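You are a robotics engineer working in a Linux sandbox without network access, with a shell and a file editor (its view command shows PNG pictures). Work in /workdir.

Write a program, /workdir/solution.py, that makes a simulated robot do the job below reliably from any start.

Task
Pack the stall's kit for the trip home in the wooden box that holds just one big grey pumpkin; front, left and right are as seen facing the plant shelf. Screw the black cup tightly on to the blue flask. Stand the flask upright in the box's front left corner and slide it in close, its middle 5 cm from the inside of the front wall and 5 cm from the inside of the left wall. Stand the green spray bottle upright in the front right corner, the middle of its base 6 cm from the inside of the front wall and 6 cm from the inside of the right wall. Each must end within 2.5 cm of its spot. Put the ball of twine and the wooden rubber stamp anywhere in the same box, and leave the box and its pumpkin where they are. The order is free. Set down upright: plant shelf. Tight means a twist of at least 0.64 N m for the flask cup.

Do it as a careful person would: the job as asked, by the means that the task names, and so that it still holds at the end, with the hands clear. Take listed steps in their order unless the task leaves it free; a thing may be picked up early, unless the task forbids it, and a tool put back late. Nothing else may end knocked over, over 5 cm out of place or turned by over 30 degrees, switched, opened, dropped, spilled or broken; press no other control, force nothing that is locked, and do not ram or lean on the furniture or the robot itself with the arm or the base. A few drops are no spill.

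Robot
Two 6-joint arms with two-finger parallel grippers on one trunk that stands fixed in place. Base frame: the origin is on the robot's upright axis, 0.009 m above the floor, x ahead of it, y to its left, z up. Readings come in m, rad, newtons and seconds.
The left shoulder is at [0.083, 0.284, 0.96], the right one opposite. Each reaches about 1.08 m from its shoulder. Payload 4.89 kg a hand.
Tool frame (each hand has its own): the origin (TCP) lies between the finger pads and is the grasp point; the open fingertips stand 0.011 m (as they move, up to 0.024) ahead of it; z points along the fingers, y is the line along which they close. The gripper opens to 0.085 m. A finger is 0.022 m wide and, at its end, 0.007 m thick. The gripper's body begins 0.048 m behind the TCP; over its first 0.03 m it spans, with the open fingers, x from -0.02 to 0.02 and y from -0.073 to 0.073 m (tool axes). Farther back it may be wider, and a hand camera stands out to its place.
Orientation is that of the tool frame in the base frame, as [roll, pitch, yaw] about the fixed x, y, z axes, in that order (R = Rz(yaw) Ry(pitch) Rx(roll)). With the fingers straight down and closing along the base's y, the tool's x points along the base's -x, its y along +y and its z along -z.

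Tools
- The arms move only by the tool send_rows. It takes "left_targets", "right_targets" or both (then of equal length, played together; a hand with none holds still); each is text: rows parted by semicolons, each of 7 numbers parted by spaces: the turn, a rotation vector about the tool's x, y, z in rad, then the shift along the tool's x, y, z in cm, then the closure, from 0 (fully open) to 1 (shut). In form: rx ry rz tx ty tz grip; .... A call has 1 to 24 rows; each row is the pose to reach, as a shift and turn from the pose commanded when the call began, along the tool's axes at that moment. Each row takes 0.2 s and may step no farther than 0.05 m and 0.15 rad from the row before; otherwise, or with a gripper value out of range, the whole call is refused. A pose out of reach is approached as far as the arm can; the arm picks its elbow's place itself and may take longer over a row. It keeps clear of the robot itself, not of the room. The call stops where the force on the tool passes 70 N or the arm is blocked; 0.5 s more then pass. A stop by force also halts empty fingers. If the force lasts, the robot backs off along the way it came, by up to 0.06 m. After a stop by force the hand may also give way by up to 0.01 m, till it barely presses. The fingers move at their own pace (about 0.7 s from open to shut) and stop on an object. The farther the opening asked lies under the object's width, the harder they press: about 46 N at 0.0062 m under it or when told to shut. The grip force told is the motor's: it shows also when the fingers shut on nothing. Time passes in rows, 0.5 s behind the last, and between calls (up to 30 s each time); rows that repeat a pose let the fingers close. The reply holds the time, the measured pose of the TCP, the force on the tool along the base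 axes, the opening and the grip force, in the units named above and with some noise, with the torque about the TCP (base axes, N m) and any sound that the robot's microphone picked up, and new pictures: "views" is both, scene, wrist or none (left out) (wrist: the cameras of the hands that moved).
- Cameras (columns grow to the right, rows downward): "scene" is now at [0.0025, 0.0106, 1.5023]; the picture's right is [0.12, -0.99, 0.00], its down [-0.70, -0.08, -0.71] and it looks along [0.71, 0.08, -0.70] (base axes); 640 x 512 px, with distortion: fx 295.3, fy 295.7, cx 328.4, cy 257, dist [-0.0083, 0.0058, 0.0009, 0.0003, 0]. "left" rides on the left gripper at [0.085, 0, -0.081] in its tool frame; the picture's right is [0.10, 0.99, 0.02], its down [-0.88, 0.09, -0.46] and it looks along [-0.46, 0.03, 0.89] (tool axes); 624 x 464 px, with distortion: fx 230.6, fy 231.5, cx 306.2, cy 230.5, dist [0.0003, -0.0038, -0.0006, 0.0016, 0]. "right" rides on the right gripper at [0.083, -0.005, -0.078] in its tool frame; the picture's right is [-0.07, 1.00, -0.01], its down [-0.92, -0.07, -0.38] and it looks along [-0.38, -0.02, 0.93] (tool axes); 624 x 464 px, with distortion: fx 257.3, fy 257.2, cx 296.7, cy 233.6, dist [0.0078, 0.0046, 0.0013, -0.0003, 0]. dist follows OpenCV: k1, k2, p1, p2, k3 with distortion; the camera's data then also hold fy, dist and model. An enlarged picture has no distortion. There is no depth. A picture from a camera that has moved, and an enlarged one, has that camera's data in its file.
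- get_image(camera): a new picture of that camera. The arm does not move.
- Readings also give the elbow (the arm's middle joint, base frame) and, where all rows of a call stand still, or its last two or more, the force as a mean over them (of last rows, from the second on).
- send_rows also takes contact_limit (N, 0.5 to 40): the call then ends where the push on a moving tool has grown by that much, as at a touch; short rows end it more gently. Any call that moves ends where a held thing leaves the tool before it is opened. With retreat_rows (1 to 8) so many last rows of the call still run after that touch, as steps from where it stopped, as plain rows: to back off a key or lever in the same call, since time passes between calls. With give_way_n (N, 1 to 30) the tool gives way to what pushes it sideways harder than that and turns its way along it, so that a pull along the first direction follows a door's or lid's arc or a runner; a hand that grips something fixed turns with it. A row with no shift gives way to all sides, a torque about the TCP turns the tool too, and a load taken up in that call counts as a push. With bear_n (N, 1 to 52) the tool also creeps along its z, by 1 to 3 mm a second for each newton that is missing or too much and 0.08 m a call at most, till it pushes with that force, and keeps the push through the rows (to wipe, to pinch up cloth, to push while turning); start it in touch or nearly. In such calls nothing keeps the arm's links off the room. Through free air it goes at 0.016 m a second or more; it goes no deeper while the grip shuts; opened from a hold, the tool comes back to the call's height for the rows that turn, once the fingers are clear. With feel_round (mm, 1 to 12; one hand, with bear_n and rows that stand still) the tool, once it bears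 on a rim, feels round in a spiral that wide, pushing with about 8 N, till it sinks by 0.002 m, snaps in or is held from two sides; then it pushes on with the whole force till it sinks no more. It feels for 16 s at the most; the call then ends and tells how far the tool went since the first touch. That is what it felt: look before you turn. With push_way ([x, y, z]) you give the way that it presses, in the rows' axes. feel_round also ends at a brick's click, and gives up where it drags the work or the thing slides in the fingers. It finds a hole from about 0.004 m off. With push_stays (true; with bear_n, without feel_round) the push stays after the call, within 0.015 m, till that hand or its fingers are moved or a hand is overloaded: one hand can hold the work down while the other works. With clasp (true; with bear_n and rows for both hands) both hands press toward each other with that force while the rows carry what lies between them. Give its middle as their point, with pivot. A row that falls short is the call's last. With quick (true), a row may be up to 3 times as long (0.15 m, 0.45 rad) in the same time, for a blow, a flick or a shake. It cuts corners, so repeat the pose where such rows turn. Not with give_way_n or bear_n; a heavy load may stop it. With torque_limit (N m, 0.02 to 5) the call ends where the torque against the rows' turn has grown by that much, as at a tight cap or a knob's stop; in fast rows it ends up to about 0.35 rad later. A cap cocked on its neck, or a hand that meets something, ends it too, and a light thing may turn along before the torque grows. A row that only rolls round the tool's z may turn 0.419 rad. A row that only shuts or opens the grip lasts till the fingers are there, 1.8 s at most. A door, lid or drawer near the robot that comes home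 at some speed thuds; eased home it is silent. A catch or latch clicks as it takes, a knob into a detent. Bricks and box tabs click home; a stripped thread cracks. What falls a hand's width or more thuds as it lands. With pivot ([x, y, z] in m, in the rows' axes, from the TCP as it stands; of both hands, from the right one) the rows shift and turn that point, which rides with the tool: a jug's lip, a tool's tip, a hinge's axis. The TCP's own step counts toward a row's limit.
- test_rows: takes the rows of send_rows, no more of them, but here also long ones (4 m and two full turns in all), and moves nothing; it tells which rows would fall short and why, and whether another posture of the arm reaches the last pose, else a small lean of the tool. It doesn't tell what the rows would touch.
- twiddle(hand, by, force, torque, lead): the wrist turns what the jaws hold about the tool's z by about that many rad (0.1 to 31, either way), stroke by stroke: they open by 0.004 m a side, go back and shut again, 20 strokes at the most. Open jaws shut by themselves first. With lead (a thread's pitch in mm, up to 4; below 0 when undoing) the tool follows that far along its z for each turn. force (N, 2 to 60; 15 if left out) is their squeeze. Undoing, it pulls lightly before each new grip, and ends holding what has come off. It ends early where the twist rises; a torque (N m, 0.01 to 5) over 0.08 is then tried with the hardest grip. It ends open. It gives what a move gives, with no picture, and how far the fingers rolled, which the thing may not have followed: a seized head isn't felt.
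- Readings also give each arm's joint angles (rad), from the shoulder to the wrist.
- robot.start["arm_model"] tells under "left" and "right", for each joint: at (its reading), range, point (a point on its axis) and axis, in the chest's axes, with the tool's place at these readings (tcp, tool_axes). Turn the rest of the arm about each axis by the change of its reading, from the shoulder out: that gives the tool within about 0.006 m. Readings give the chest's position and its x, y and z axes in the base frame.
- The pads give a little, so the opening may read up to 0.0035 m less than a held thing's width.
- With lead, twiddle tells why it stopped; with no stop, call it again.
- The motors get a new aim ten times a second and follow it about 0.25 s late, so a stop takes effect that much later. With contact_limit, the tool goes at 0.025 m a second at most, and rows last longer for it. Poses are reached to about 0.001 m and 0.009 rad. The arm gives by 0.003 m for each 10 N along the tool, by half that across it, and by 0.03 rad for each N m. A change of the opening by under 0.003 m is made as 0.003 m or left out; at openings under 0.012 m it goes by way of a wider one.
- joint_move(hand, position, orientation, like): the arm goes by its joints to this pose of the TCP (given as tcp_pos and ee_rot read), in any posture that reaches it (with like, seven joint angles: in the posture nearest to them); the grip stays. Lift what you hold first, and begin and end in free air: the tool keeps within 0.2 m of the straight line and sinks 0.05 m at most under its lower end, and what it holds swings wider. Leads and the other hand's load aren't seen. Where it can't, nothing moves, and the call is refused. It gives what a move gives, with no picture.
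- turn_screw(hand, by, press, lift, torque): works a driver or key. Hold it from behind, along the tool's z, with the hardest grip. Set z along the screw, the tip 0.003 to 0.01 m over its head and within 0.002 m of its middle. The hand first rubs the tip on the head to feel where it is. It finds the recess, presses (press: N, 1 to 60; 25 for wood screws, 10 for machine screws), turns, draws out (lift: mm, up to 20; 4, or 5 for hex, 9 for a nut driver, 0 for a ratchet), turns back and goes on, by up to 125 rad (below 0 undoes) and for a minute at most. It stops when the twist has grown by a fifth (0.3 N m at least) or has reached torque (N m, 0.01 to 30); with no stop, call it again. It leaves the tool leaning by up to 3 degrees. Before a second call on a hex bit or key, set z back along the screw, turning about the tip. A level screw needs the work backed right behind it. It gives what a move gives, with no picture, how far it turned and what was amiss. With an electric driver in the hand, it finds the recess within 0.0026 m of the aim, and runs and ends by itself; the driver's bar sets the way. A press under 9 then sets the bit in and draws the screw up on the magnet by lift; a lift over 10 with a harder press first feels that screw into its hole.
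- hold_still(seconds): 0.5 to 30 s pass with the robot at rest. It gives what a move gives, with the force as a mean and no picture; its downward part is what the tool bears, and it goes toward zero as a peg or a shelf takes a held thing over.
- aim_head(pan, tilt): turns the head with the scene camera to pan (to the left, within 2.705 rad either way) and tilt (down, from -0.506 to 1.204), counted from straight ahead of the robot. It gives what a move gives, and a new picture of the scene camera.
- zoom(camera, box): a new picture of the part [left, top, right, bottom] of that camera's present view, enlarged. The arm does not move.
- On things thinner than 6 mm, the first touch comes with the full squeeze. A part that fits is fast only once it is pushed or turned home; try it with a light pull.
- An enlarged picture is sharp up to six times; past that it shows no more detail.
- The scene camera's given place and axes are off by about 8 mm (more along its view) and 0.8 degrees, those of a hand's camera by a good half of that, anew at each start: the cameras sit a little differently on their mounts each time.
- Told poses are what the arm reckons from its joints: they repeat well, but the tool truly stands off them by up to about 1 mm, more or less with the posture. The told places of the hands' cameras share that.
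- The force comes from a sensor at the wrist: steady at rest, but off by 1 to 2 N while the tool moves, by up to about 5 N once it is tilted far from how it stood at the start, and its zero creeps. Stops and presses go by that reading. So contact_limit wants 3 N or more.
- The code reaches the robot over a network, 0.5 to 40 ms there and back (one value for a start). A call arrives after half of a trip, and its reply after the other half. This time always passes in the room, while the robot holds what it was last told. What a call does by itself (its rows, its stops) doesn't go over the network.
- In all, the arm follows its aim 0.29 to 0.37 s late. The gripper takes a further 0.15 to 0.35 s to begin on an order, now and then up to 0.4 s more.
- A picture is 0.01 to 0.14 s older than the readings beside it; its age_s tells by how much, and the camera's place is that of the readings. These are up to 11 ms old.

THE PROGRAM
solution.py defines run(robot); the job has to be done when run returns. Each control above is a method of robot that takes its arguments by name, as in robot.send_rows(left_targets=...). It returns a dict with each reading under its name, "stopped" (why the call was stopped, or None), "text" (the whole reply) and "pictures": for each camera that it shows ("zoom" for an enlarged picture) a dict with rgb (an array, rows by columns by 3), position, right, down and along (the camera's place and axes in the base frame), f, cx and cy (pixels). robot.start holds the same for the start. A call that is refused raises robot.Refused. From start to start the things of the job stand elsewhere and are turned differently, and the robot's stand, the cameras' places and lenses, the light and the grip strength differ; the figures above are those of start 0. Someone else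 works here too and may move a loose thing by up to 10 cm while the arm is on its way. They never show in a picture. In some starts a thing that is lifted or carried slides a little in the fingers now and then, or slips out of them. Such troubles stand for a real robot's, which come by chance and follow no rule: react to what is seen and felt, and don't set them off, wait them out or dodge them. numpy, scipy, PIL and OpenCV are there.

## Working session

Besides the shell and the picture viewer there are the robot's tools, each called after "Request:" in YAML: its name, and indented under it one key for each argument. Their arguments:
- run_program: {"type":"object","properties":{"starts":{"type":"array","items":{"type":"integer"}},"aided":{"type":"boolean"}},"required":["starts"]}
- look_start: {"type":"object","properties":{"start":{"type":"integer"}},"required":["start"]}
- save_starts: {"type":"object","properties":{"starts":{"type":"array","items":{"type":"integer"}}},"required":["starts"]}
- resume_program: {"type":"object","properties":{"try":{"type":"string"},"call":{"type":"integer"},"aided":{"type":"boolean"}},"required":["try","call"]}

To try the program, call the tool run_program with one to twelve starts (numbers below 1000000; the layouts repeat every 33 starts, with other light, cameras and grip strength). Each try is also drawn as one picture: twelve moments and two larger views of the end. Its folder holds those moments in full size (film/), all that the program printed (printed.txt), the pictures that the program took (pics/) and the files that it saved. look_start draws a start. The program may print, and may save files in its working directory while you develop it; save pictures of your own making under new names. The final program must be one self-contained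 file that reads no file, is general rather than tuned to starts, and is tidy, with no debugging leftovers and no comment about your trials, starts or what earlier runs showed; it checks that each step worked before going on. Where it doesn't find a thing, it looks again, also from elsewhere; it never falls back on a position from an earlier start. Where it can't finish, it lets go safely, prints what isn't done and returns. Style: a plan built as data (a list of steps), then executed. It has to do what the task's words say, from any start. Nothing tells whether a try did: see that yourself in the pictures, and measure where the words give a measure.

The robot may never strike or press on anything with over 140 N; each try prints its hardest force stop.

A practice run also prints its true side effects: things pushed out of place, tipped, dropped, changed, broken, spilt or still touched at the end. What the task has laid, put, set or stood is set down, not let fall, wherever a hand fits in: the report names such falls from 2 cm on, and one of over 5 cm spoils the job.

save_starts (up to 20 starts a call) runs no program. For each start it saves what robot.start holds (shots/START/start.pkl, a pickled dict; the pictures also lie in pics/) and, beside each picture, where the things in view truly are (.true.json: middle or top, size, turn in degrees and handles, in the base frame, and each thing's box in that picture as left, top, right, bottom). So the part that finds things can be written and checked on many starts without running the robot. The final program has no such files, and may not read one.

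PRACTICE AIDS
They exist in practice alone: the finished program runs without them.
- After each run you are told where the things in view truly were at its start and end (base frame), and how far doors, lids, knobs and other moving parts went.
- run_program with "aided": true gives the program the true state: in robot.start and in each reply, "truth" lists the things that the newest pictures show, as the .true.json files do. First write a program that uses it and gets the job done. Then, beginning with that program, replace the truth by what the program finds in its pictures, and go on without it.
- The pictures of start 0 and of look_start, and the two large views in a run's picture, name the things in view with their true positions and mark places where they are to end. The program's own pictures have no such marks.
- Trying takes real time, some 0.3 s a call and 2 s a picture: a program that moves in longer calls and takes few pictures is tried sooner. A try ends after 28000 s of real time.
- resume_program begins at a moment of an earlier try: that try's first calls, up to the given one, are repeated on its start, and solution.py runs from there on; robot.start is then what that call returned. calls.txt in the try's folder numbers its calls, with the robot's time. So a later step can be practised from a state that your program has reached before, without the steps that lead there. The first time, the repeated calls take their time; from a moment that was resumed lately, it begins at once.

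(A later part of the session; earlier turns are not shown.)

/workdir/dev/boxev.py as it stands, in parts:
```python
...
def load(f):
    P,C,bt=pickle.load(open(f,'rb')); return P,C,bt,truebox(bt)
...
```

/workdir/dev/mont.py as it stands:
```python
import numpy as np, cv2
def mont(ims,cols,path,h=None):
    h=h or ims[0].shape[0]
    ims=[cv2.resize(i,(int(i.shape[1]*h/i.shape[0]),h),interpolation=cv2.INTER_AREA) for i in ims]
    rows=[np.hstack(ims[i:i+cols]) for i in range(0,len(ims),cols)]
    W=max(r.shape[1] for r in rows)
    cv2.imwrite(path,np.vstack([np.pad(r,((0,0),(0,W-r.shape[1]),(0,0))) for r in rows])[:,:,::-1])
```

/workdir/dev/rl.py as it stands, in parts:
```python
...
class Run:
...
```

View /workdir/runs/024_start206/film.png

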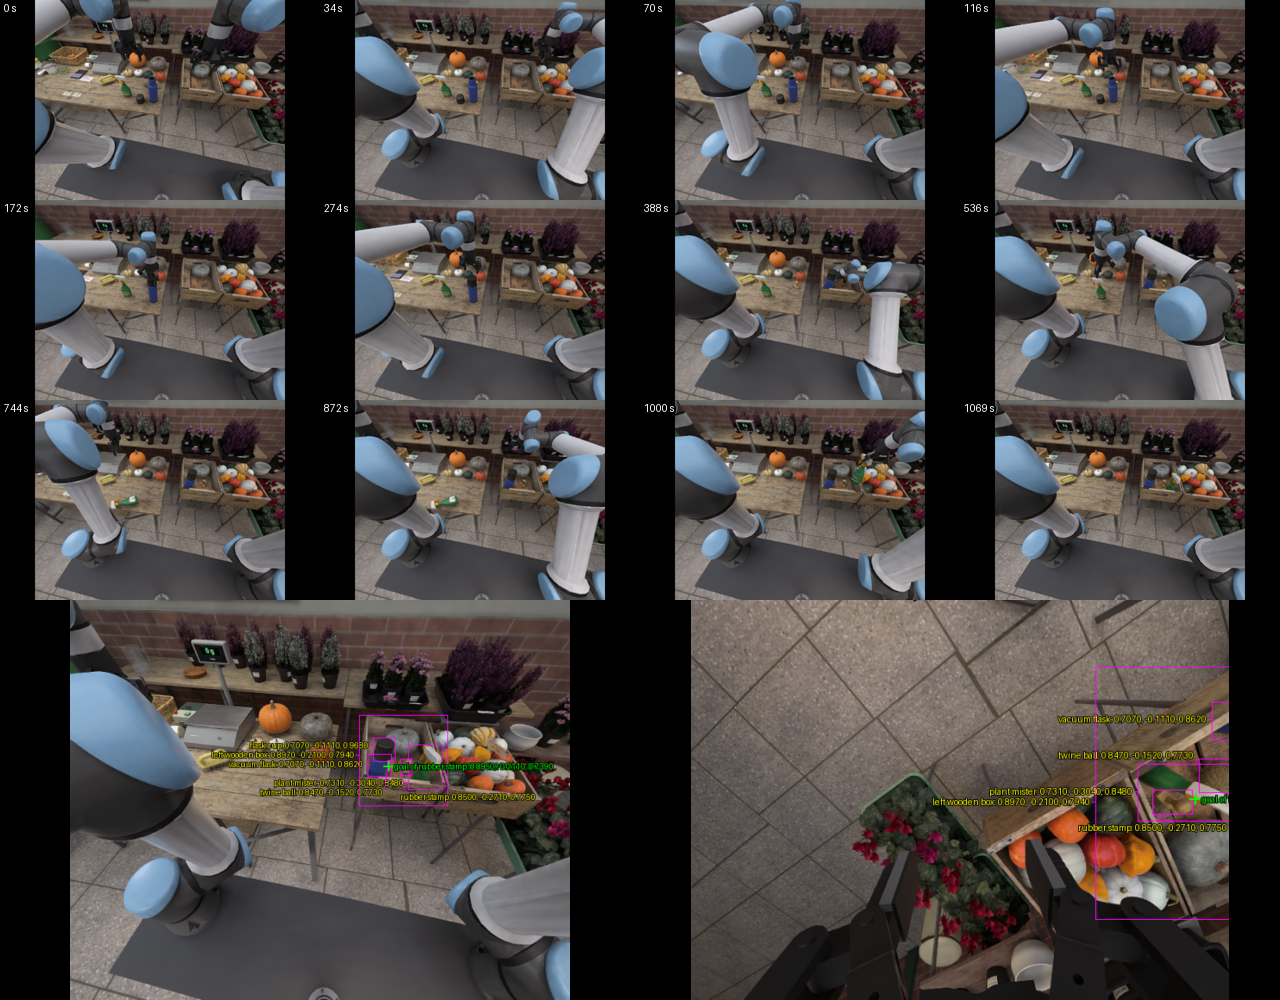

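Request:
run_program:
  starts: [330,333,334,336,339,342,345,348,351,354,357,360]

```text
start 330: the program ran to its end; ended at 664 s after 252 calls; force stops 0; side effects: none; picture: runs/025_start330/film.png
truly, at the start (base frame, m): flask cup middle [0.528, 0.32, 0.784], turned -90.0 degrees; vacuum flask middle [0.539, 0.199, 0.877], turned -154.0 degrees; left wooden box top [0.906, -0.194, 0.72], turned -90.0 degrees; plant mister middle [0.695, 0.542, 0.863], turned -90.0 degrees; twine ball middle [0.672, 0.238, 0.787], turned 45.0 degrees; left wooden box middle [0.908, -0.193, 0.778], turned -90.0 degrees; rubber stamp middle [0.726, 0.338, 0.79], turned -11.0 degrees; plant mister trigger middle [0.695, 0.572, 0.931], turned to -0.0 degrees (shut 0.0, open 20.0)
truly, at the end (base frame, m): flask cup middle [0.72, -0.089, 0.952], turned -101.0 degrees; vacuum flask middle [0.72, -0.089, 0.846], turned -165.0 degrees; plant mister middle [0.733, -0.284, 0.832], turned -90.0 degrees; twine ball middle [0.862, -0.166, 0.756], turned 45.0 degrees; left wooden box middle [0.908, -0.193, 0.778], turned -90.0 degrees; rubber stamp middle [0.843, -0.287, 0.759], turned -11.0 degrees
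truly, parts that move: plant mister trigger turns from 0 (shut) to 20 (open) degrees: -0 at the start, -0 to -0 on the way, -0 at the end; shop scale tare button slides from 0 (shut) to 2 (open) mm: -0 at the start, -0 to -0 on the way, -0 at the end

start 333: the program ran to its end; ended at 565 s after 207 calls; force stops 0; side effects: none; picture: runs/025_start333/film.png
truly, at the start (base frame, m): flask cup middle [0.51, 0.273, 0.79], turned -90.0 degrees; vacuum flask middle [0.517, 0.138, 0.883], turned -10.0 degrees; left wooden box top [0.887, -0.241, 0.726], turned -90.0 degrees; plant mister middle [0.47, 0.469, 0.869], turned -90.0 degrees; twine ball middle [0.723, 0.137, 0.793], turned 62.0 degrees; left wooden box middle [0.889, -0.241, 0.784], turned -90.0 degrees; rubber stamp middle [0.635, 0.227, 0.796], turned 169.0 degrees; plant mister trigger middle [0.47, 0.499, 0.937], turned to -0.0 degrees (shut 0.0, open 20.0)
truly, at the end (base frame, m): flask cup middle [0.701, -0.134, 0.958], turned -94.0 degrees; vacuum flask middle [0.701, -0.134, 0.852], turned -12.0 degrees; left wooden box top [0.887, -0.241, 0.726], turned -90.0 degrees; plant mister middle [0.713, -0.324, 0.838], turned -90.0 degrees; twine ball middle [0.842, -0.241, 0.762], turned 47.0 degrees; left wooden box middle [0.889, -0.241, 0.784], turned -90.0 degrees; rubber stamp middle [0.902, -0.151, 0.765], turned 170.0 degrees
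truly, parts that move: plant mister trigger turns from 0 (shut) to 20 (open) degrees: -0 at the start, -0 to -0 on the way, -0 at the end; shop scale tare button slides from 0 (shut) to 2 (open) mm: -0 at the start, -0 to -0 on the way, -0 at the end

start 334: the program ran to its end; ended at 565 s after 210 calls; force stops 0; side effects: none; picture: runs/025_start334/film.png
truly, at the start (base frame, m): flask cup middle [0.502, 0.293, 0.787], turned -84.0 degrees; vacuum flask middle [0.602, 0.258, 0.881], turned -82.0 degrees; left wooden box top [0.93, -0.179, 0.723], turned -84.0 degrees; plant mister middle [0.465, 0.463, 0.867], turned -84.0 degrees; twine ball middle [0.596, 0.425, 0.789], turned -64.0 degrees; left wooden box middle [0.932, -0.178, 0.781], turned -84.0 degrees; rubber stamp middle [0.505, 0.208, 0.793], turned -173.0 degrees; plant mister trigger middle [0.461, 0.493, 0.935], turned to -0.0 degrees (shut 0.0, open 20.0)
truly, at the end (base frame, m): flask cup middle [0.735, -0.094, 0.955], turned -96.0 degrees; vacuum flask middle [0.735, -0.094, 0.85], turned -94.0 degrees; left wooden box top [0.93, -0.179, 0.723], turned -84.0 degrees; plant mister middle [0.766, -0.278, 0.836], turned -90.0 degrees; twine ball middle [0.879, -0.123, 0.758], turned -64.0 degrees; left wooden box middle [0.932, -0.178, 0.781], turned -84.0 degrees; rubber stamp middle [0.892, -0.243, 0.762], turned -173.0 degrees
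truly, parts that move: plant mister trigger turns from 0 (shut) to 20 (open) degrees: -0 at the start, -0 to -0 on the way, -0 at the end; shop scale tare button slides from 0 (shut) to 2 (open) mm: -0 at the start, -0 to -0 on the way, -0 at the end

start 336: the program ran to its end; ended at 674 s after 246 calls; force stops 0; side effects: none; picture: runs/025_start336/film.png
truly, at the start (base frame, m): flask cup middle [0.586, 0.216, 0.784], turned -95.0 degrees; vacuum flask middle [0.611, 0.119, 0.877], turned -105.0 degrees; left wooden box top [0.919, -0.328, 0.719], turned -95.0 degrees; plant mister middle [0.768, 0.361, 0.863], turned -95.0 degrees; twine ball middle [0.799, 0.095, 0.785], turned 74.0 degrees; left wooden box middle [0.921, -0.328, 0.777], turned -95.0 degrees; rubber stamp middle [0.702, 0.118, 0.789], turned -34.0 degrees; plant mister trigger middle [0.771, 0.391, 0.931], turned to -0.0 degrees (shut 0.0, open 20.0)
truly, at the end (base frame, m): flask cup middle [0.743, -0.208, 0.951], turned -90.0 degrees; vacuum flask middle [0.743, -0.208, 0.846], turned -106.0 degrees; plant mister middle [0.736, -0.4, 0.832], turned -90.0 degrees; twine ball middle [0.878, -0.321, 0.754], turned 75.0 degrees; left wooden box middle [0.921, -0.328, 0.777], turned -95.0 degrees; rubber stamp middle [0.827, -0.412, 0.758], turned -27.0 degrees
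truly, parts that move: plant mister trigger turns from 0 (shut) to 20 (open) degrees: -0 at the start, -0 to -0 on the way, -0 at the end; shop scale tare button slides from 0 (shut) to 2 (open) mm: -0 at the start, -0 to -0 on the way, -0 at the end
Setback while trying to stand the spray bottle in the front right corner: the spray bottle slid in the fingers.

start 339: the program ran to its end; ended at 649 s after 244 calls; force stops 0; side effects: none; picture: runs/025_start339/film.png
truly, at the start (base frame, m): flask cup middle [0.539, 0.337, 0.797], turned -89.0 degrees; vacuum flask middle [0.557, 0.197, 0.89], turned -91.0 degrees; left wooden box top [0.924, -0.171, 0.733], turned -89.0 degrees; plant mister middle [0.481, 0.559, 0.876], turned -89.0 degrees; twine ball middle [0.583, 0.45, 0.799], turned 44.0 degrees; left wooden box middle [0.926, -0.171, 0.791], turned -89.0 degrees; rubber stamp middle [0.773, 0.196, 0.803], turned 120.0 degrees; plant mister trigger middle [0.481, 0.589, 0.944], turned to -0.0 degrees (shut 0.0, open 20.0)
truly, at the end (base frame, m): flask cup middle [0.738, -0.069, 0.965], turned -92.0 degrees; vacuum flask middle [0.738, -0.069, 0.859], turned -97.0 degrees; left wooden box top [0.924, -0.171, 0.733], turned -89.0 degrees; plant mister middle [0.753, -0.261, 0.845], turned -105.0 degrees; twine ball middle [0.838, -0.112, 0.768], turned 69.0 degrees; left wooden box middle [0.926, -0.171, 0.791], turned -89.0 degrees; rubber stamp middle [0.881, -0.233, 0.772], turned 105.0 degrees
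truly, parts that move: plant mister trigger turns from 0 (shut) to 20 (open) degrees: -0 at the start, -0 to -0 on the way, -0 at the end; shop scale tare button slides from 0 (shut) to 2 (open) mm: -0 at the start, -0 to -0 on the way, -0 at the end
Setback while trying to stand the spray bottle in the front right corner: stopped in row 9 (right hand): the held thing left the tool; the commanded pose is now the measured one.

start 342: the program ran to its end; ended at 703 s after 261 calls; force stops 0; side effects: none; picture: runs/025_start342/film.png
truly, at the start (base frame, m): flask cup middle [0.549, 0.371, 0.794], turned -85.0 degrees; vacuum flask middle [0.565, 0.237, 0.887], turned -18.0 degrees; left wooden box top [0.969, -0.109, 0.73], turned -85.0 degrees; plant mister middle [0.561, 0.473, 0.873], turned -85.0 degrees; twine ball middle [0.686, 0.255, 0.797], turned 22.0 degrees; left wooden box middle [0.971, -0.108, 0.788], turned -85.0 degrees; rubber stamp middle [0.778, 0.421, 0.8], turned -44.0 degrees; plant mister trigger middle [0.559, 0.503, 0.941], turned to -0.0 degrees (shut 0.0, open 20.0)
truly, at the end (base frame, m): flask cup middle [0.775, -0.021, 0.962], turned -89.0 degrees; vacuum flask middle [0.775, -0.021, 0.856], turned -23.0 degrees; left wooden box top [0.969, -0.109, 0.73], turned -85.0 degrees; plant mister middle [0.804, -0.214, 0.842], turned -105.0 degrees; twine ball middle [0.919, -0.053, 0.766], turned 68.0 degrees; left wooden box middle [0.971, -0.108, 0.788], turned -85.0 degrees; rubber stamp middle [0.929, -0.174, 0.769], turned -58.0 degrees
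truly, parts that move: plant mister trigger turns from 0 (shut) to 20 (open) degrees: -0 at the start, -0 to -0 on the way, -0 at the end; shop scale tare button slides from 0 (shut) to 2 (open) mm: -0 at the start, -0 to -0 on the way, -0 at the end
Setback while trying to put the ball of twine in the box: the ball of twine has moved.

start 345: the program ran to its end; ended at 681 s after 253 calls; force stops 0; side effects: none; picture: runs/025_start345/film.png
truly, at the start (base frame, m): flask cup middle [0.526, 0.263, 0.798], turned -92.0 degrees; vacuum flask middle [0.497, 0.112, 0.891], turned -143.0 degrees; left wooden box top [0.888, -0.262, 0.734], turned -92.0 degrees; plant mister middle [0.583, 0.457, 0.877], turned -92.0 degrees; twine ball middle [0.746, 0.336, 0.801], turned -35.0 degrees; left wooden box middle [0.891, -0.261, 0.792], turned -92.0 degrees; rubber stamp middle [0.686, 0.093, 0.804], turned -130.0 degrees; plant mister trigger middle [0.584, 0.488, 0.945], turned to -0.0 degrees (shut 0.0, open 20.0)
truly, at the end (base frame, m): flask cup middle [0.707, -0.152, 0.966], turned -99.0 degrees; vacuum flask middle [0.707, -0.152, 0.86], turned -146.0 degrees; plant mister middle [0.711, -0.346, 0.846], turned -90.0 degrees; twine ball middle [0.845, -0.23, 0.77], turned -35.0 degrees; left wooden box middle [0.891, -0.261, 0.792], turned -92.0 degrees; rubber stamp middle [0.841, -0.351, 0.773], turned -131.0 degrees; small pumpkin middle [0.67, -0.674, 0.841], turned 124.0 degrees
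truly, parts that move: plant mister trigger turns from 0 (shut) to 20 (open) degrees: -0 at the start, -0 to -0 on the way, -0 at the end; shop scale tare button slides from 0 (shut) to 2 (open) mm: -0 at the start, -0 to -0 on the way, -0 at the end

start 348: the program ran to its end; ended at 737 s after 268 calls; force stops 0; side effects: none; picture: runs/025_start348/film.png
truly, at the start (base frame, m): flask cup middle [0.549, 0.36, 0.788], turned -83.0 degrees; vacuum flask middle [0.531, 0.205, 0.881], turned 89.0 degrees; left wooden box top [0.985, -0.105, 0.724], turned -83.0 degrees; plant mister middle [0.742, 0.599, 0.867], turned -83.0 degrees; twine ball middle [0.736, 0.479, 0.791], turned -106.0 degrees; left wooden box middle [0.987, -0.105, 0.782], turned -83.0 degrees; rubber stamp middle [0.647, 0.287, 0.794], turned -34.0 degrees
truly, at the end (base frame, m): flask cup middle [0.791, -0.023, 0.956], turned -96.0 degrees; vacuum flask middle [0.791, -0.023, 0.85], turned 77.0 degrees; plant mister middle [0.822, -0.215, 0.836], turned -90.0 degrees; twine ball middle [0.921, -0.113, 0.76], turned -105.0 degrees; left wooden box middle [0.987, -0.105, 0.782], turned -83.0 degrees; rubber stamp middle [0.91, -0.206, 0.763], turned -111.0 degrees
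truly, parts that move: plant mister trigger turns from 0 (shut) to 20 (open) degrees: -0 at the start, -0 to -0 on the way, -0 at the end; shop scale tare button slides from 0 (shut) to 2 (open) mm: -0 at the start, -0 to -0 on the way, -0 at the end
Setback while trying to stand the spray bottle in the front right corner: the spray bottle slid in the fingers.

start 351: the program ran to its end; ended at 659 s after 236 calls; force stops 0; side effects: none; picture: runs/025_start351/film.png
truly, at the start (base frame, m): flask cup middle [0.601, 0.284, 0.792], turned -91.0 degrees; vacuum flask middle [0.733, 0.233, 0.885], turned -17.0 degrees; left wooden box top [0.971, -0.234, 0.728], turned -91.0 degrees; plant mister middle [0.58, 0.401, 0.871], turned -91.0 degrees; twine ball middle [0.84, 0.386, 0.795], turned -105.0 degrees; left wooden box middle [0.974, -0.234, 0.786], turned -91.0 degrees; rubber stamp middle [0.823, 0.134, 0.798], turned -68.0 degrees; plant mister trigger middle [0.58, 0.432, 0.939], turned to -0.0 degrees (shut 0.0, open 20.0)
truly, at the end (base frame, m): flask cup middle [0.788, -0.127, 0.96], turned -93.0 degrees; vacuum flask middle [0.788, -0.127, 0.854], turned -20.0 degrees; left wooden box top [0.971, -0.234, 0.728], turned -91.0 degrees; plant mister middle [0.796, -0.319, 0.84], turned -90.0 degrees; twine ball middle [0.929, -0.235, 0.764], turned -105.0 degrees; left wooden box middle [0.974, -0.234, 0.786], turned -91.0 degrees; rubber stamp middle [0.988, -0.144, 0.767], turned -8.0 degrees
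truly, parts that move: plant mister trigger turns from 0 (shut) to 20 (open) degrees: -0 at the start, -0 to -0 on the way, -0 at the end; shop scale tare button slides from 0 (shut) to 2 (open) mm: -0 at the start, -0 to -0 on the way, -0 at the end

start 354: the program ran to its end; ended at 674 s after 249 calls; force stops 0; side effects: none; picture: runs/025_start354/film.png
truly, at the start (base frame, m): flask cup middle [0.532, 0.338, 0.8], turned -85.0 degrees; vacuum flask middle [0.527, 0.207, 0.893], turned -158.0 degrees; left wooden box top [0.954, -0.14, 0.736], turned -85.0 degrees; plant mister middle [0.639, 0.531, 0.879], turned -85.0 degrees; twine ball middle [0.744, 0.462, 0.801], turned 97.0 degrees; left wooden box middle [0.957, -0.139, 0.794], turned -85.0 degrees; rubber stamp middle [0.639, 0.289, 0.806], turned -148.0 degrees; plant mister trigger middle [0.637, 0.562, 0.947], turned to -0.0 degrees (shut 0.0, open 20.0)
truly, at the end (base frame, m): flask cup middle [0.762, -0.052, 0.968], turned -107.0 degrees; vacuum flask middle [0.762, -0.052, 0.862], turned 179.0 degrees; plant mister middle [0.792, -0.245, 0.848], turned -105.0 degrees; twine ball middle [0.909, -0.115, 0.77], turned 97.0 degrees; left wooden box middle [0.957, -0.139, 0.794], turned -85.0 degrees; rubber stamp middle [0.901, -0.236, 0.775], turned 137.0 degrees
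truly, parts that move: plant mister trigger turns from 0 (shut) to 20 (open) degrees: -0 at the start, -0 to -0 on the way, -0 at the end; shop scale tare button slides from 0 (shut) to 2 (open) mm: -0 at the start, -0 to -0 on the way, -0 at the end

start 357: the program ran to its end; ended at 787 s after 295 calls; force stops 0; side effects: none; picture: runs/025_start357/film.png
truly, at the start (base frame, m): flask cup middle [0.533, 0.375, 0.803], turned -85.0 degrees; vacuum flask middle [0.51, 0.246, 0.896], turned -176.0 degrees; left wooden box top [0.956, -0.102, 0.739], turned -85.0 degrees; plant mister middle [0.648, 0.516, 0.882], turned -85.0 degrees; twine ball middle [0.748, 0.543, 0.802], turned 108.0 degrees; left wooden box middle [0.959, -0.102, 0.797], turned -85.0 degrees; rubber stamp middle [0.603, 0.276, 0.809], turned -54.0 degrees; plant mister trigger middle [0.645, 0.547, 0.95], turned to -0.0 degrees (shut 0.0, open 20.0)
truly, at the end (base frame, m): flask cup middle [0.763, -0.015, 0.971], turned -87.0 degrees; vacuum flask middle [0.763, -0.015, 0.865], turned -179.0 degrees; plant mister middle [0.794, -0.21, 0.851], turned -105.0 degrees; twine ball middle [0.888, -0.082, 0.772], turned -175.0 degrees; left wooden box middle [0.959, -0.102, 0.797], turned -85.0 degrees; rubber stamp middle [0.9, -0.201, 0.778], turned -88.0 degrees
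truly, parts that move: plant mister trigger turns from 0 (shut) to 20 (open) degrees: -0 at the start, -0 to -0 on the way, -0 at the end; shop scale tare button slides from 0 (shut) to 2 (open) mm: -0 at the start, -0 to -0 on the way, -0 at the end
Setback while trying to put the ball of twine in the box: stopped in row 12 (left hand): the held thing left the tool; the commanded pose is now the measured one.
Setback while trying to put the rubber stamp in the box: stopped in row 3 (right hand): the held thing left the tool; the commanded pose is now the measured one.

start 360: the program ran to its end; ended at 686 s after 260 calls; force stops 0; side effects: none; picture: runs/025_start360/film.png
truly, at the start (base frame, m): flask cup middle [0.544, 0.292, 0.797], turned -93.0 degrees; vacuum flask middle [0.528, 0.146, 0.891], turned 141.0 degrees; left wooden box top [0.892, -0.242, 0.733], turned -93.0 degrees; plant mister middle [0.625, 0.586, 0.877], turned -93.0 degrees; twine ball middle [0.705, 0.169, 0.796], turned 172.0 degrees; left wooden box middle [0.894, -0.242, 0.791], turned -93.0 degrees; rubber stamp middle [0.775, 0.35, 0.803], turned -15.0 degrees; plant mister trigger middle [0.627, 0.616, 0.945], turned to -0.0 degrees (shut 0.0, open 20.0)
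truly, at the end (base frame, m): flask cup middle [0.714, -0.127, 0.965], turned -93.0 degrees; vacuum flask middle [0.714, -0.127, 0.86], turned 137.0 degrees; plant mister middle [0.713, -0.321, 0.846], turned -90.0 degrees; twine ball middle [0.849, -0.24, 0.766], turned 160.0 degrees; left wooden box middle [0.894, -0.242, 0.791], turned -93.0 degrees; rubber stamp middle [0.913, -0.153, 0.772], turned 1.0 degrees; small pumpkin middle [0.662, -0.648, 0.84], turned 124.0 degrees; small pumpkin middle [0.666, -0.54, 0.835], turned -155.0 degrees
truly, parts that move: plant mister trigger turns from 0 (shut) to 20 (open) degrees: -0 at the start, -0 to -0 on the way, -0 at the end; shop scale tare button slides from 0 (shut) to 2 (open) mm: -0 at the start, -0 to -0 on the way, -0 at the end
Setback while trying to put the ball of twine in the box: the ball of twine has moved.
```

```bash
cd /workdir; cmp solution.py runs/025_start360/solution.py && echo "same file as run 025"; grep -l 'Not done' runs/025_*/printed.txt; python - <<'E'
import numpy as np
# start: box(x,y,yaw,floor), cup z, flask xyz, mister xyz+yaw, twine xy, stamp xy
D={330:((.908,-.193,-90,.72),.952,(.72,-.089,.846),(.733,-.284,.832,-90),(.862,-.166),(.843,-.287)),
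333:((.889,-.241,-90,.726),.958,(.701,-.134,.852),(.713,-.324,.838,-90),(.842,-.241),(.902,-.151)),
334:((.932,-.178,-84,.723),.955,(.735,-.094,.85),(.766,-.278,.836,-90),(.879,-.123),(.892,-.243)),
336:((.921,-.328,-95,.719),.951,(.743,-.208,.846),(.736,-.4,.832,-90),(.878,-.321),(.827,-.412)),
339:((.926,-.171,-89,.733),.965,(.738,-.069,.859),(.753,-.261,.845,-105),(.838,-.112),(.881,-.233)),
342:((.971,-.108,-85,.73),.962,(.775,-.021,.856),(.804,-.214,.842,-105),(.919,-.053),(.929,-.174)),
345:((.891,-.261,-92,.734),.966,(.707,-.152,.86),(.711,-.346,.846,-90),(.845,-.23),(.841,-.351)),
348:((.987,-.105,-83,.724),.956,(.791,-.023,.85),(.822,-.215,.836,-90),(.921,-.113),(.91,-.206)),
351:((.974,-.234,-91,.728),.96,(.788,-.127,.854),(.796,-.319,.84,-90),(.929,-.235),(.988,-.144)),
354:((.957,-.139,-85,.736),.968,(.762,-.052,.862),(.792,-.245,.848,-105),(.909,-.115),(.901,-.236)),
357:((.959,-.102,-85,.739),.971,(.763,-.015,.865),(.794,-.21,.851,-105),(.888,-.082),(.9,-.201)),
360:((.894,-.242,-93,.733),.965,(.714,-.127,.86),(.713,-.321,.846,-90),(.849,-.24),(.913,-.153))}
for s,(b,cz,f,m,t,st) in D.items():
    a=np.radians(b[2]+90); R=np.array([[np.cos(a),-np.sin(a)],[np.sin(a),np.cos(a)]]); y=np.radians(m[3])
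    loc=lambda c:(np.array(c[:2])-b[:2])@R
    mb=np.array(m[:2])+.0075*np.array([np.cos(y),np.sin(y)])
    e=lambda p,g:max(1e3*np.linalg.norm(loc(p)+[w,0]-g) for w in(.2375,.242))
    inside=all((np.abs(loc(p))<[.2,.125]).all() for p in(t,st))
    print(s,f'flask {e(f,[.05,.1055]):.0f} mm  bottle {e(mb,[.06,-.0955]):.0f} mm | cup over flask {cz-f[2]:.3f} | heights {f[2]-b[3]:.3f} {m[2]-b[3]:.3f} | twine+stamp inside {inside}')
E
echo; echo "measured twist at the end of tightening in logged runs:"; grep -h '\] twist' runs/0{18,19,20,21,23}*/dbg.txt | grep -o 'left_ft_torque: \[[^]]*\]' | awk -F'[],]' '{print $3}' | sort -n | tr '\n' ' '
```

```text
same file as run 025
330 flask 4 mm  bottle 8 mm | cup over flask 0.106 | heights 0.126 0.112 | twine+stamp inside True
333 flask 4 mm  bottle 8 mm | cup over flask 0.106 | heights 0.126 0.112 | twine+stamp inside True
334 flask 5 mm  bottle 8 mm | cup over flask 0.105 | heights 0.127 0.113 | twine+stamp inside True
336 flask 4 mm  bottle 5 mm | cup over flask 0.105 | heights 0.127 0.113 | twine+stamp inside True
339 flask 6 mm  bottle 6 mm | cup over flask 0.106 | heights 0.126 0.112 | twine+stamp inside True
342 flask 5 mm  bottle 5 mm | cup over flask 0.106 | heights 0.126 0.112 | twine+stamp inside True
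345 flask 5 mm  bottle 6 mm | cup over flask 0.106 | heights 0.126 0.112 | twine+stamp inside True
348 flask 7 mm  bottle 4 mm | cup over flask 0.106 | heights 0.126 0.112 | twine+stamp inside True
351 flask 5 mm  bottle 6 mm | cup over flask 0.106 | heights 0.126 0.112 | twine+stamp inside True
354 flask 6 mm  bottle 6 mm | cup over flask 0.106 | heights 0.126 0.112 | twine+stamp inside True
357 flask 5 mm  bottle 7 mm | cup over flask 0.106 | heights 0.126 0.112 | twine+stamp inside True
360 flask 6 mm  bottle 6 mm | cup over flask 0.105 | heights 0.127 0.113 | twine+stamp inside True

measured twist at the end of tightening in logged runs:
 -0.21  -0.07  -0.02  0.01  0.02  0.03  0.03  0.03  0.04  0.04  0.04  0.05  0.05  0.05  0.05  0.05  0.05  0.05  0.06  0.06  0.06  0.06  0.06  0.07  0.07  0.07  0.08  0.08  0.08  0.08  0.09  0.09  0.09  0.1  0.1  0.12 
```

View /workdir/runs/025_start357/film.png

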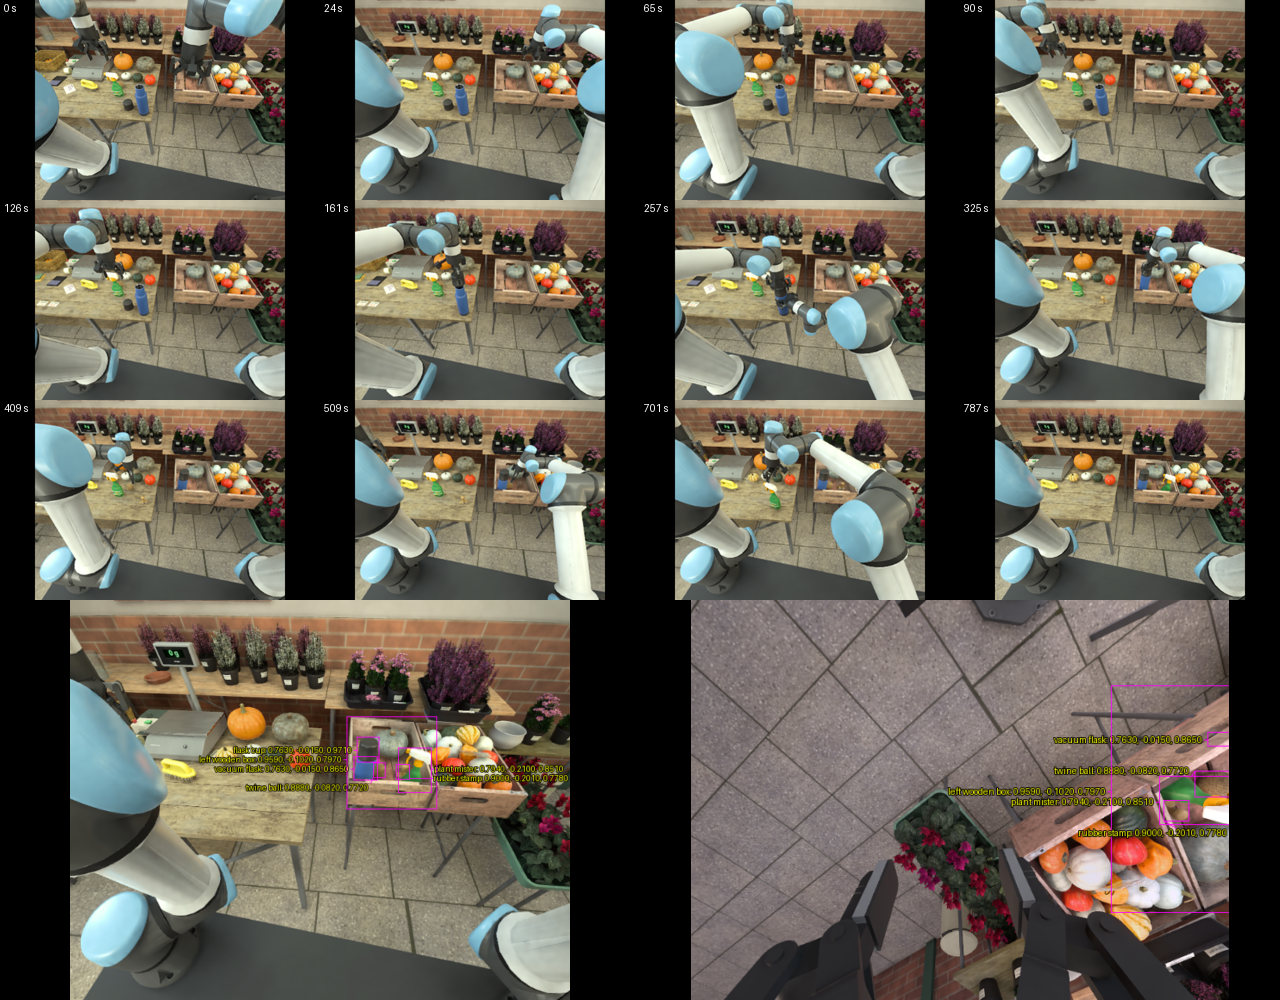

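```bash
cd /workdir; grep -h '\] twist\|\] twiddle' runs/023_start200/dbg.txt runs/021_start35/dbg.txt | cut -c1-900; echo; python - <<'E'
import sys; sys.path.insert(0,'dev')
from rl import *
r=Run('023_start200'); n=[n for n,k,s in r.ev if k=='twist'][0]
for j in range(n-4,n+4):
    k,kw,d=r.L[j]; print(j,k,kw.get('torque_limit'),d.get('left_ft_torque'),d.get('right_ft_torque'),d.get('left_ee_rot'),(d.get('stopped') or '')[:200])
E
```

```text
[91 253s] twiddle left_tcp_pos: [0.6441, 0.0516, 0.9947] | left_ee_rot: [3.134, 0.0, 2.674] | left_force: [-0.1, -0.1, -0.1] | left_mean force: [0.19, 0.14, 0.02] | left_ft_torque: [-0.02, -0.01, 0.02] | left_gripper_width: 0.0848 | left_grip_force: 0.0 | fingers rolled: 6.109 | strokes: 5 | stopped: the twist at the wrist rose to the torque asked for [ 0.37 -0.62  0.56]
[94 257s] twist left_tcp_pos: [0.644, 0.0516, 0.9951] | left_ee_rot: [3.133, -0.002, 2.646] | left_force: [-0.1, -0.3, 0.4] | left_ft_torque: [0.01, 0.01, 0.09] | left_gripper_width: 0.0724 | left_grip_force: 75.1 | stopped in row 5 (left hand): the torque grew by the amount asked; the commanded pose is now the measured one
[92 264s] twiddle left_tcp_pos: [0.6437, 0.0495, 0.9933] | left_ee_rot: [-3.136, 0.004, 2.035] | left_force: [0.2, -0.2, -1.3] | left_mean force: [0.08, 0.01, -1.23] | left_ft_torque: [0.02, 0.03, -0.01] | left_gripper_width: 0.0851 | left_grip_force: 0.0 | fingers rolled: 5.62 | strokes: 6 | stopped: the twist at the wrist rose to the torque asked for [-0.11 -0.27 -0.28]
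[95 273s] twist left_tcp_pos: [0.6437, 0.0492, 0.9934] | left_ee_rot: [-3.135, 0.004, 1.702] | left_force: [0.2, 0.4, -0.9] | left_ft_torque: [0.0, 0.13, 0.03] | left_gripper_width: 0.0736 | left_grip_force: 47.7 | stopped in row 24 (left hand): the torque grew by the amount asked; the commanded pose is now the measured one

90 send_rows None [-0.03, 0.03, 0.02] [0.22, -0.5, 0.6] [-3.138, 0.0, 2.766] 
91 twiddle None [-0.02, -0.01, 0.02] [0.37, -0.62, 0.56] [3.134, 0.0, 2.674] the twist at the wrist rose to the torque asked for
92 get_image None None None None 
93 send_rows None [-0.04, 0.0, 0.03] [0.34, -0.59, 0.54] [3.133, 0.0, 2.674] 
94 send_rows 0.9199999999999999 [0.01, 0.01, 0.09] [0.25, -0.65, 0.44] [3.133, -0.002, 2.646] stopped in row 5 (left hand): the torque grew by the amount asked; the commanded pose is now the measured one
95 get_image None None None None 
96 send_rows None [0.01, 0.04, 0.0] [0.3, -0.63, 0.49] [3.133, -0.002, 2.646] 
97 send_rows None [-0.01, 0.03, 0.0] [0.19, -0.83, 0.55] [3.133, -0.002, 2.646] 
```

```bash
cd /workdir; python - <<'E'
import pickle,glob,numpy as np
peak=[];held=[]
for f in sorted(glob.glob('runs/0*/log.pkl')):
    if int(f.split('/')[1][:3])<12: continue
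    L=pickle.load(open(f,'rb')); prev=None
    for k,kw,d in L:
        if k=='send_rows' and 'torque_limit' in kw:
            if d.get('stopped'): peak.append(prev['left_ft_torque'][2]+kw['torque_limit'])
            else: held.append((f.split('/')[1],d['left_ft_torque'][2],round(d['right_ft_torque'][2]-prev['right_ft_torque'][2],2)))
        if 'left_ft_torque' in d: prev=d
print(len(peak),'stops; reading before + growth at the stop:',round(min(peak),2),'to',round(max(peak),2))
print('calls that ended with the twist still applied (left reading, change at the holding hand):',held)
E
grep -n '#' solution.py | cut -c1-130; grep -n 'trace\|open(\|truth\|pickle\|imwrite' solution.py; grep -n 'print(' solution.py
```

```text
35 stops; reading before + growth at the stop: 0.95 to 1.11
calls that ended with the twist still applied (left reading, change at the holding hand): [('018_start12', 0.44, -0.45), ('018_start14', 0.7, -0.65), ('018_start20', 0.82, -0.9), ('019_start47', 0.59, -0.76), ('020_start35', 1.01, -1.08), ('020_start41', 0.4, -0.46)]
49:# ---------------------------------------------------------------- the things
202:# ---------------------------------------------------------------- cameras
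405:# ---------------------------------------------------------------- the room
627:# ---------------------------------------------------------------- finding the things
629:LEVER = 0.05  # angles are fitted as arcs of this radius, so that all unknowns are lengths
949:# ---------------------------------------------------------------- the arms
950:# A stance is six numbers: the TCP's place, the hand's heading, its lean toward that heading and its bank about it.
1122:# ---------------------------------------------------------------- planning
1349:# ---------------------------------------------------------------- skills
1351:# Where each hand holds its camera (place, heading, lean) to see all that lies within reach on its side.
1397:    # looking
1483:    # carrying
1606:    # screwing
1649:# ---------------------------------------------------------------- the steps
1650:# A step's advance() looks, then either tells that the step is done or makes the next move toward it.
1853:        except (Mishap, ValueError, cv2.error) as mishap:  # the last two: a look too poor to be worked out
555:    def footprint(self, thing, margin):
565:        under = self.footprint(thing, 0.016) & np.isfinite(ground)
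615:            taken |= self.footprint(other, 0.0)
914:                wide, tight = (self.room.footprint(stamp, margin) for margin in (0.022, 0.008))
1487:        points = points[~self.room.footprint(thing, 0.01)[cells(points)] & (points[:, 2] > thing.bottom + 0.015)]
1855:            print(f"Setback while trying to {step.what}: {reason}.")
1873:            print(f"Not done: {step.what} ({reason}).")
```

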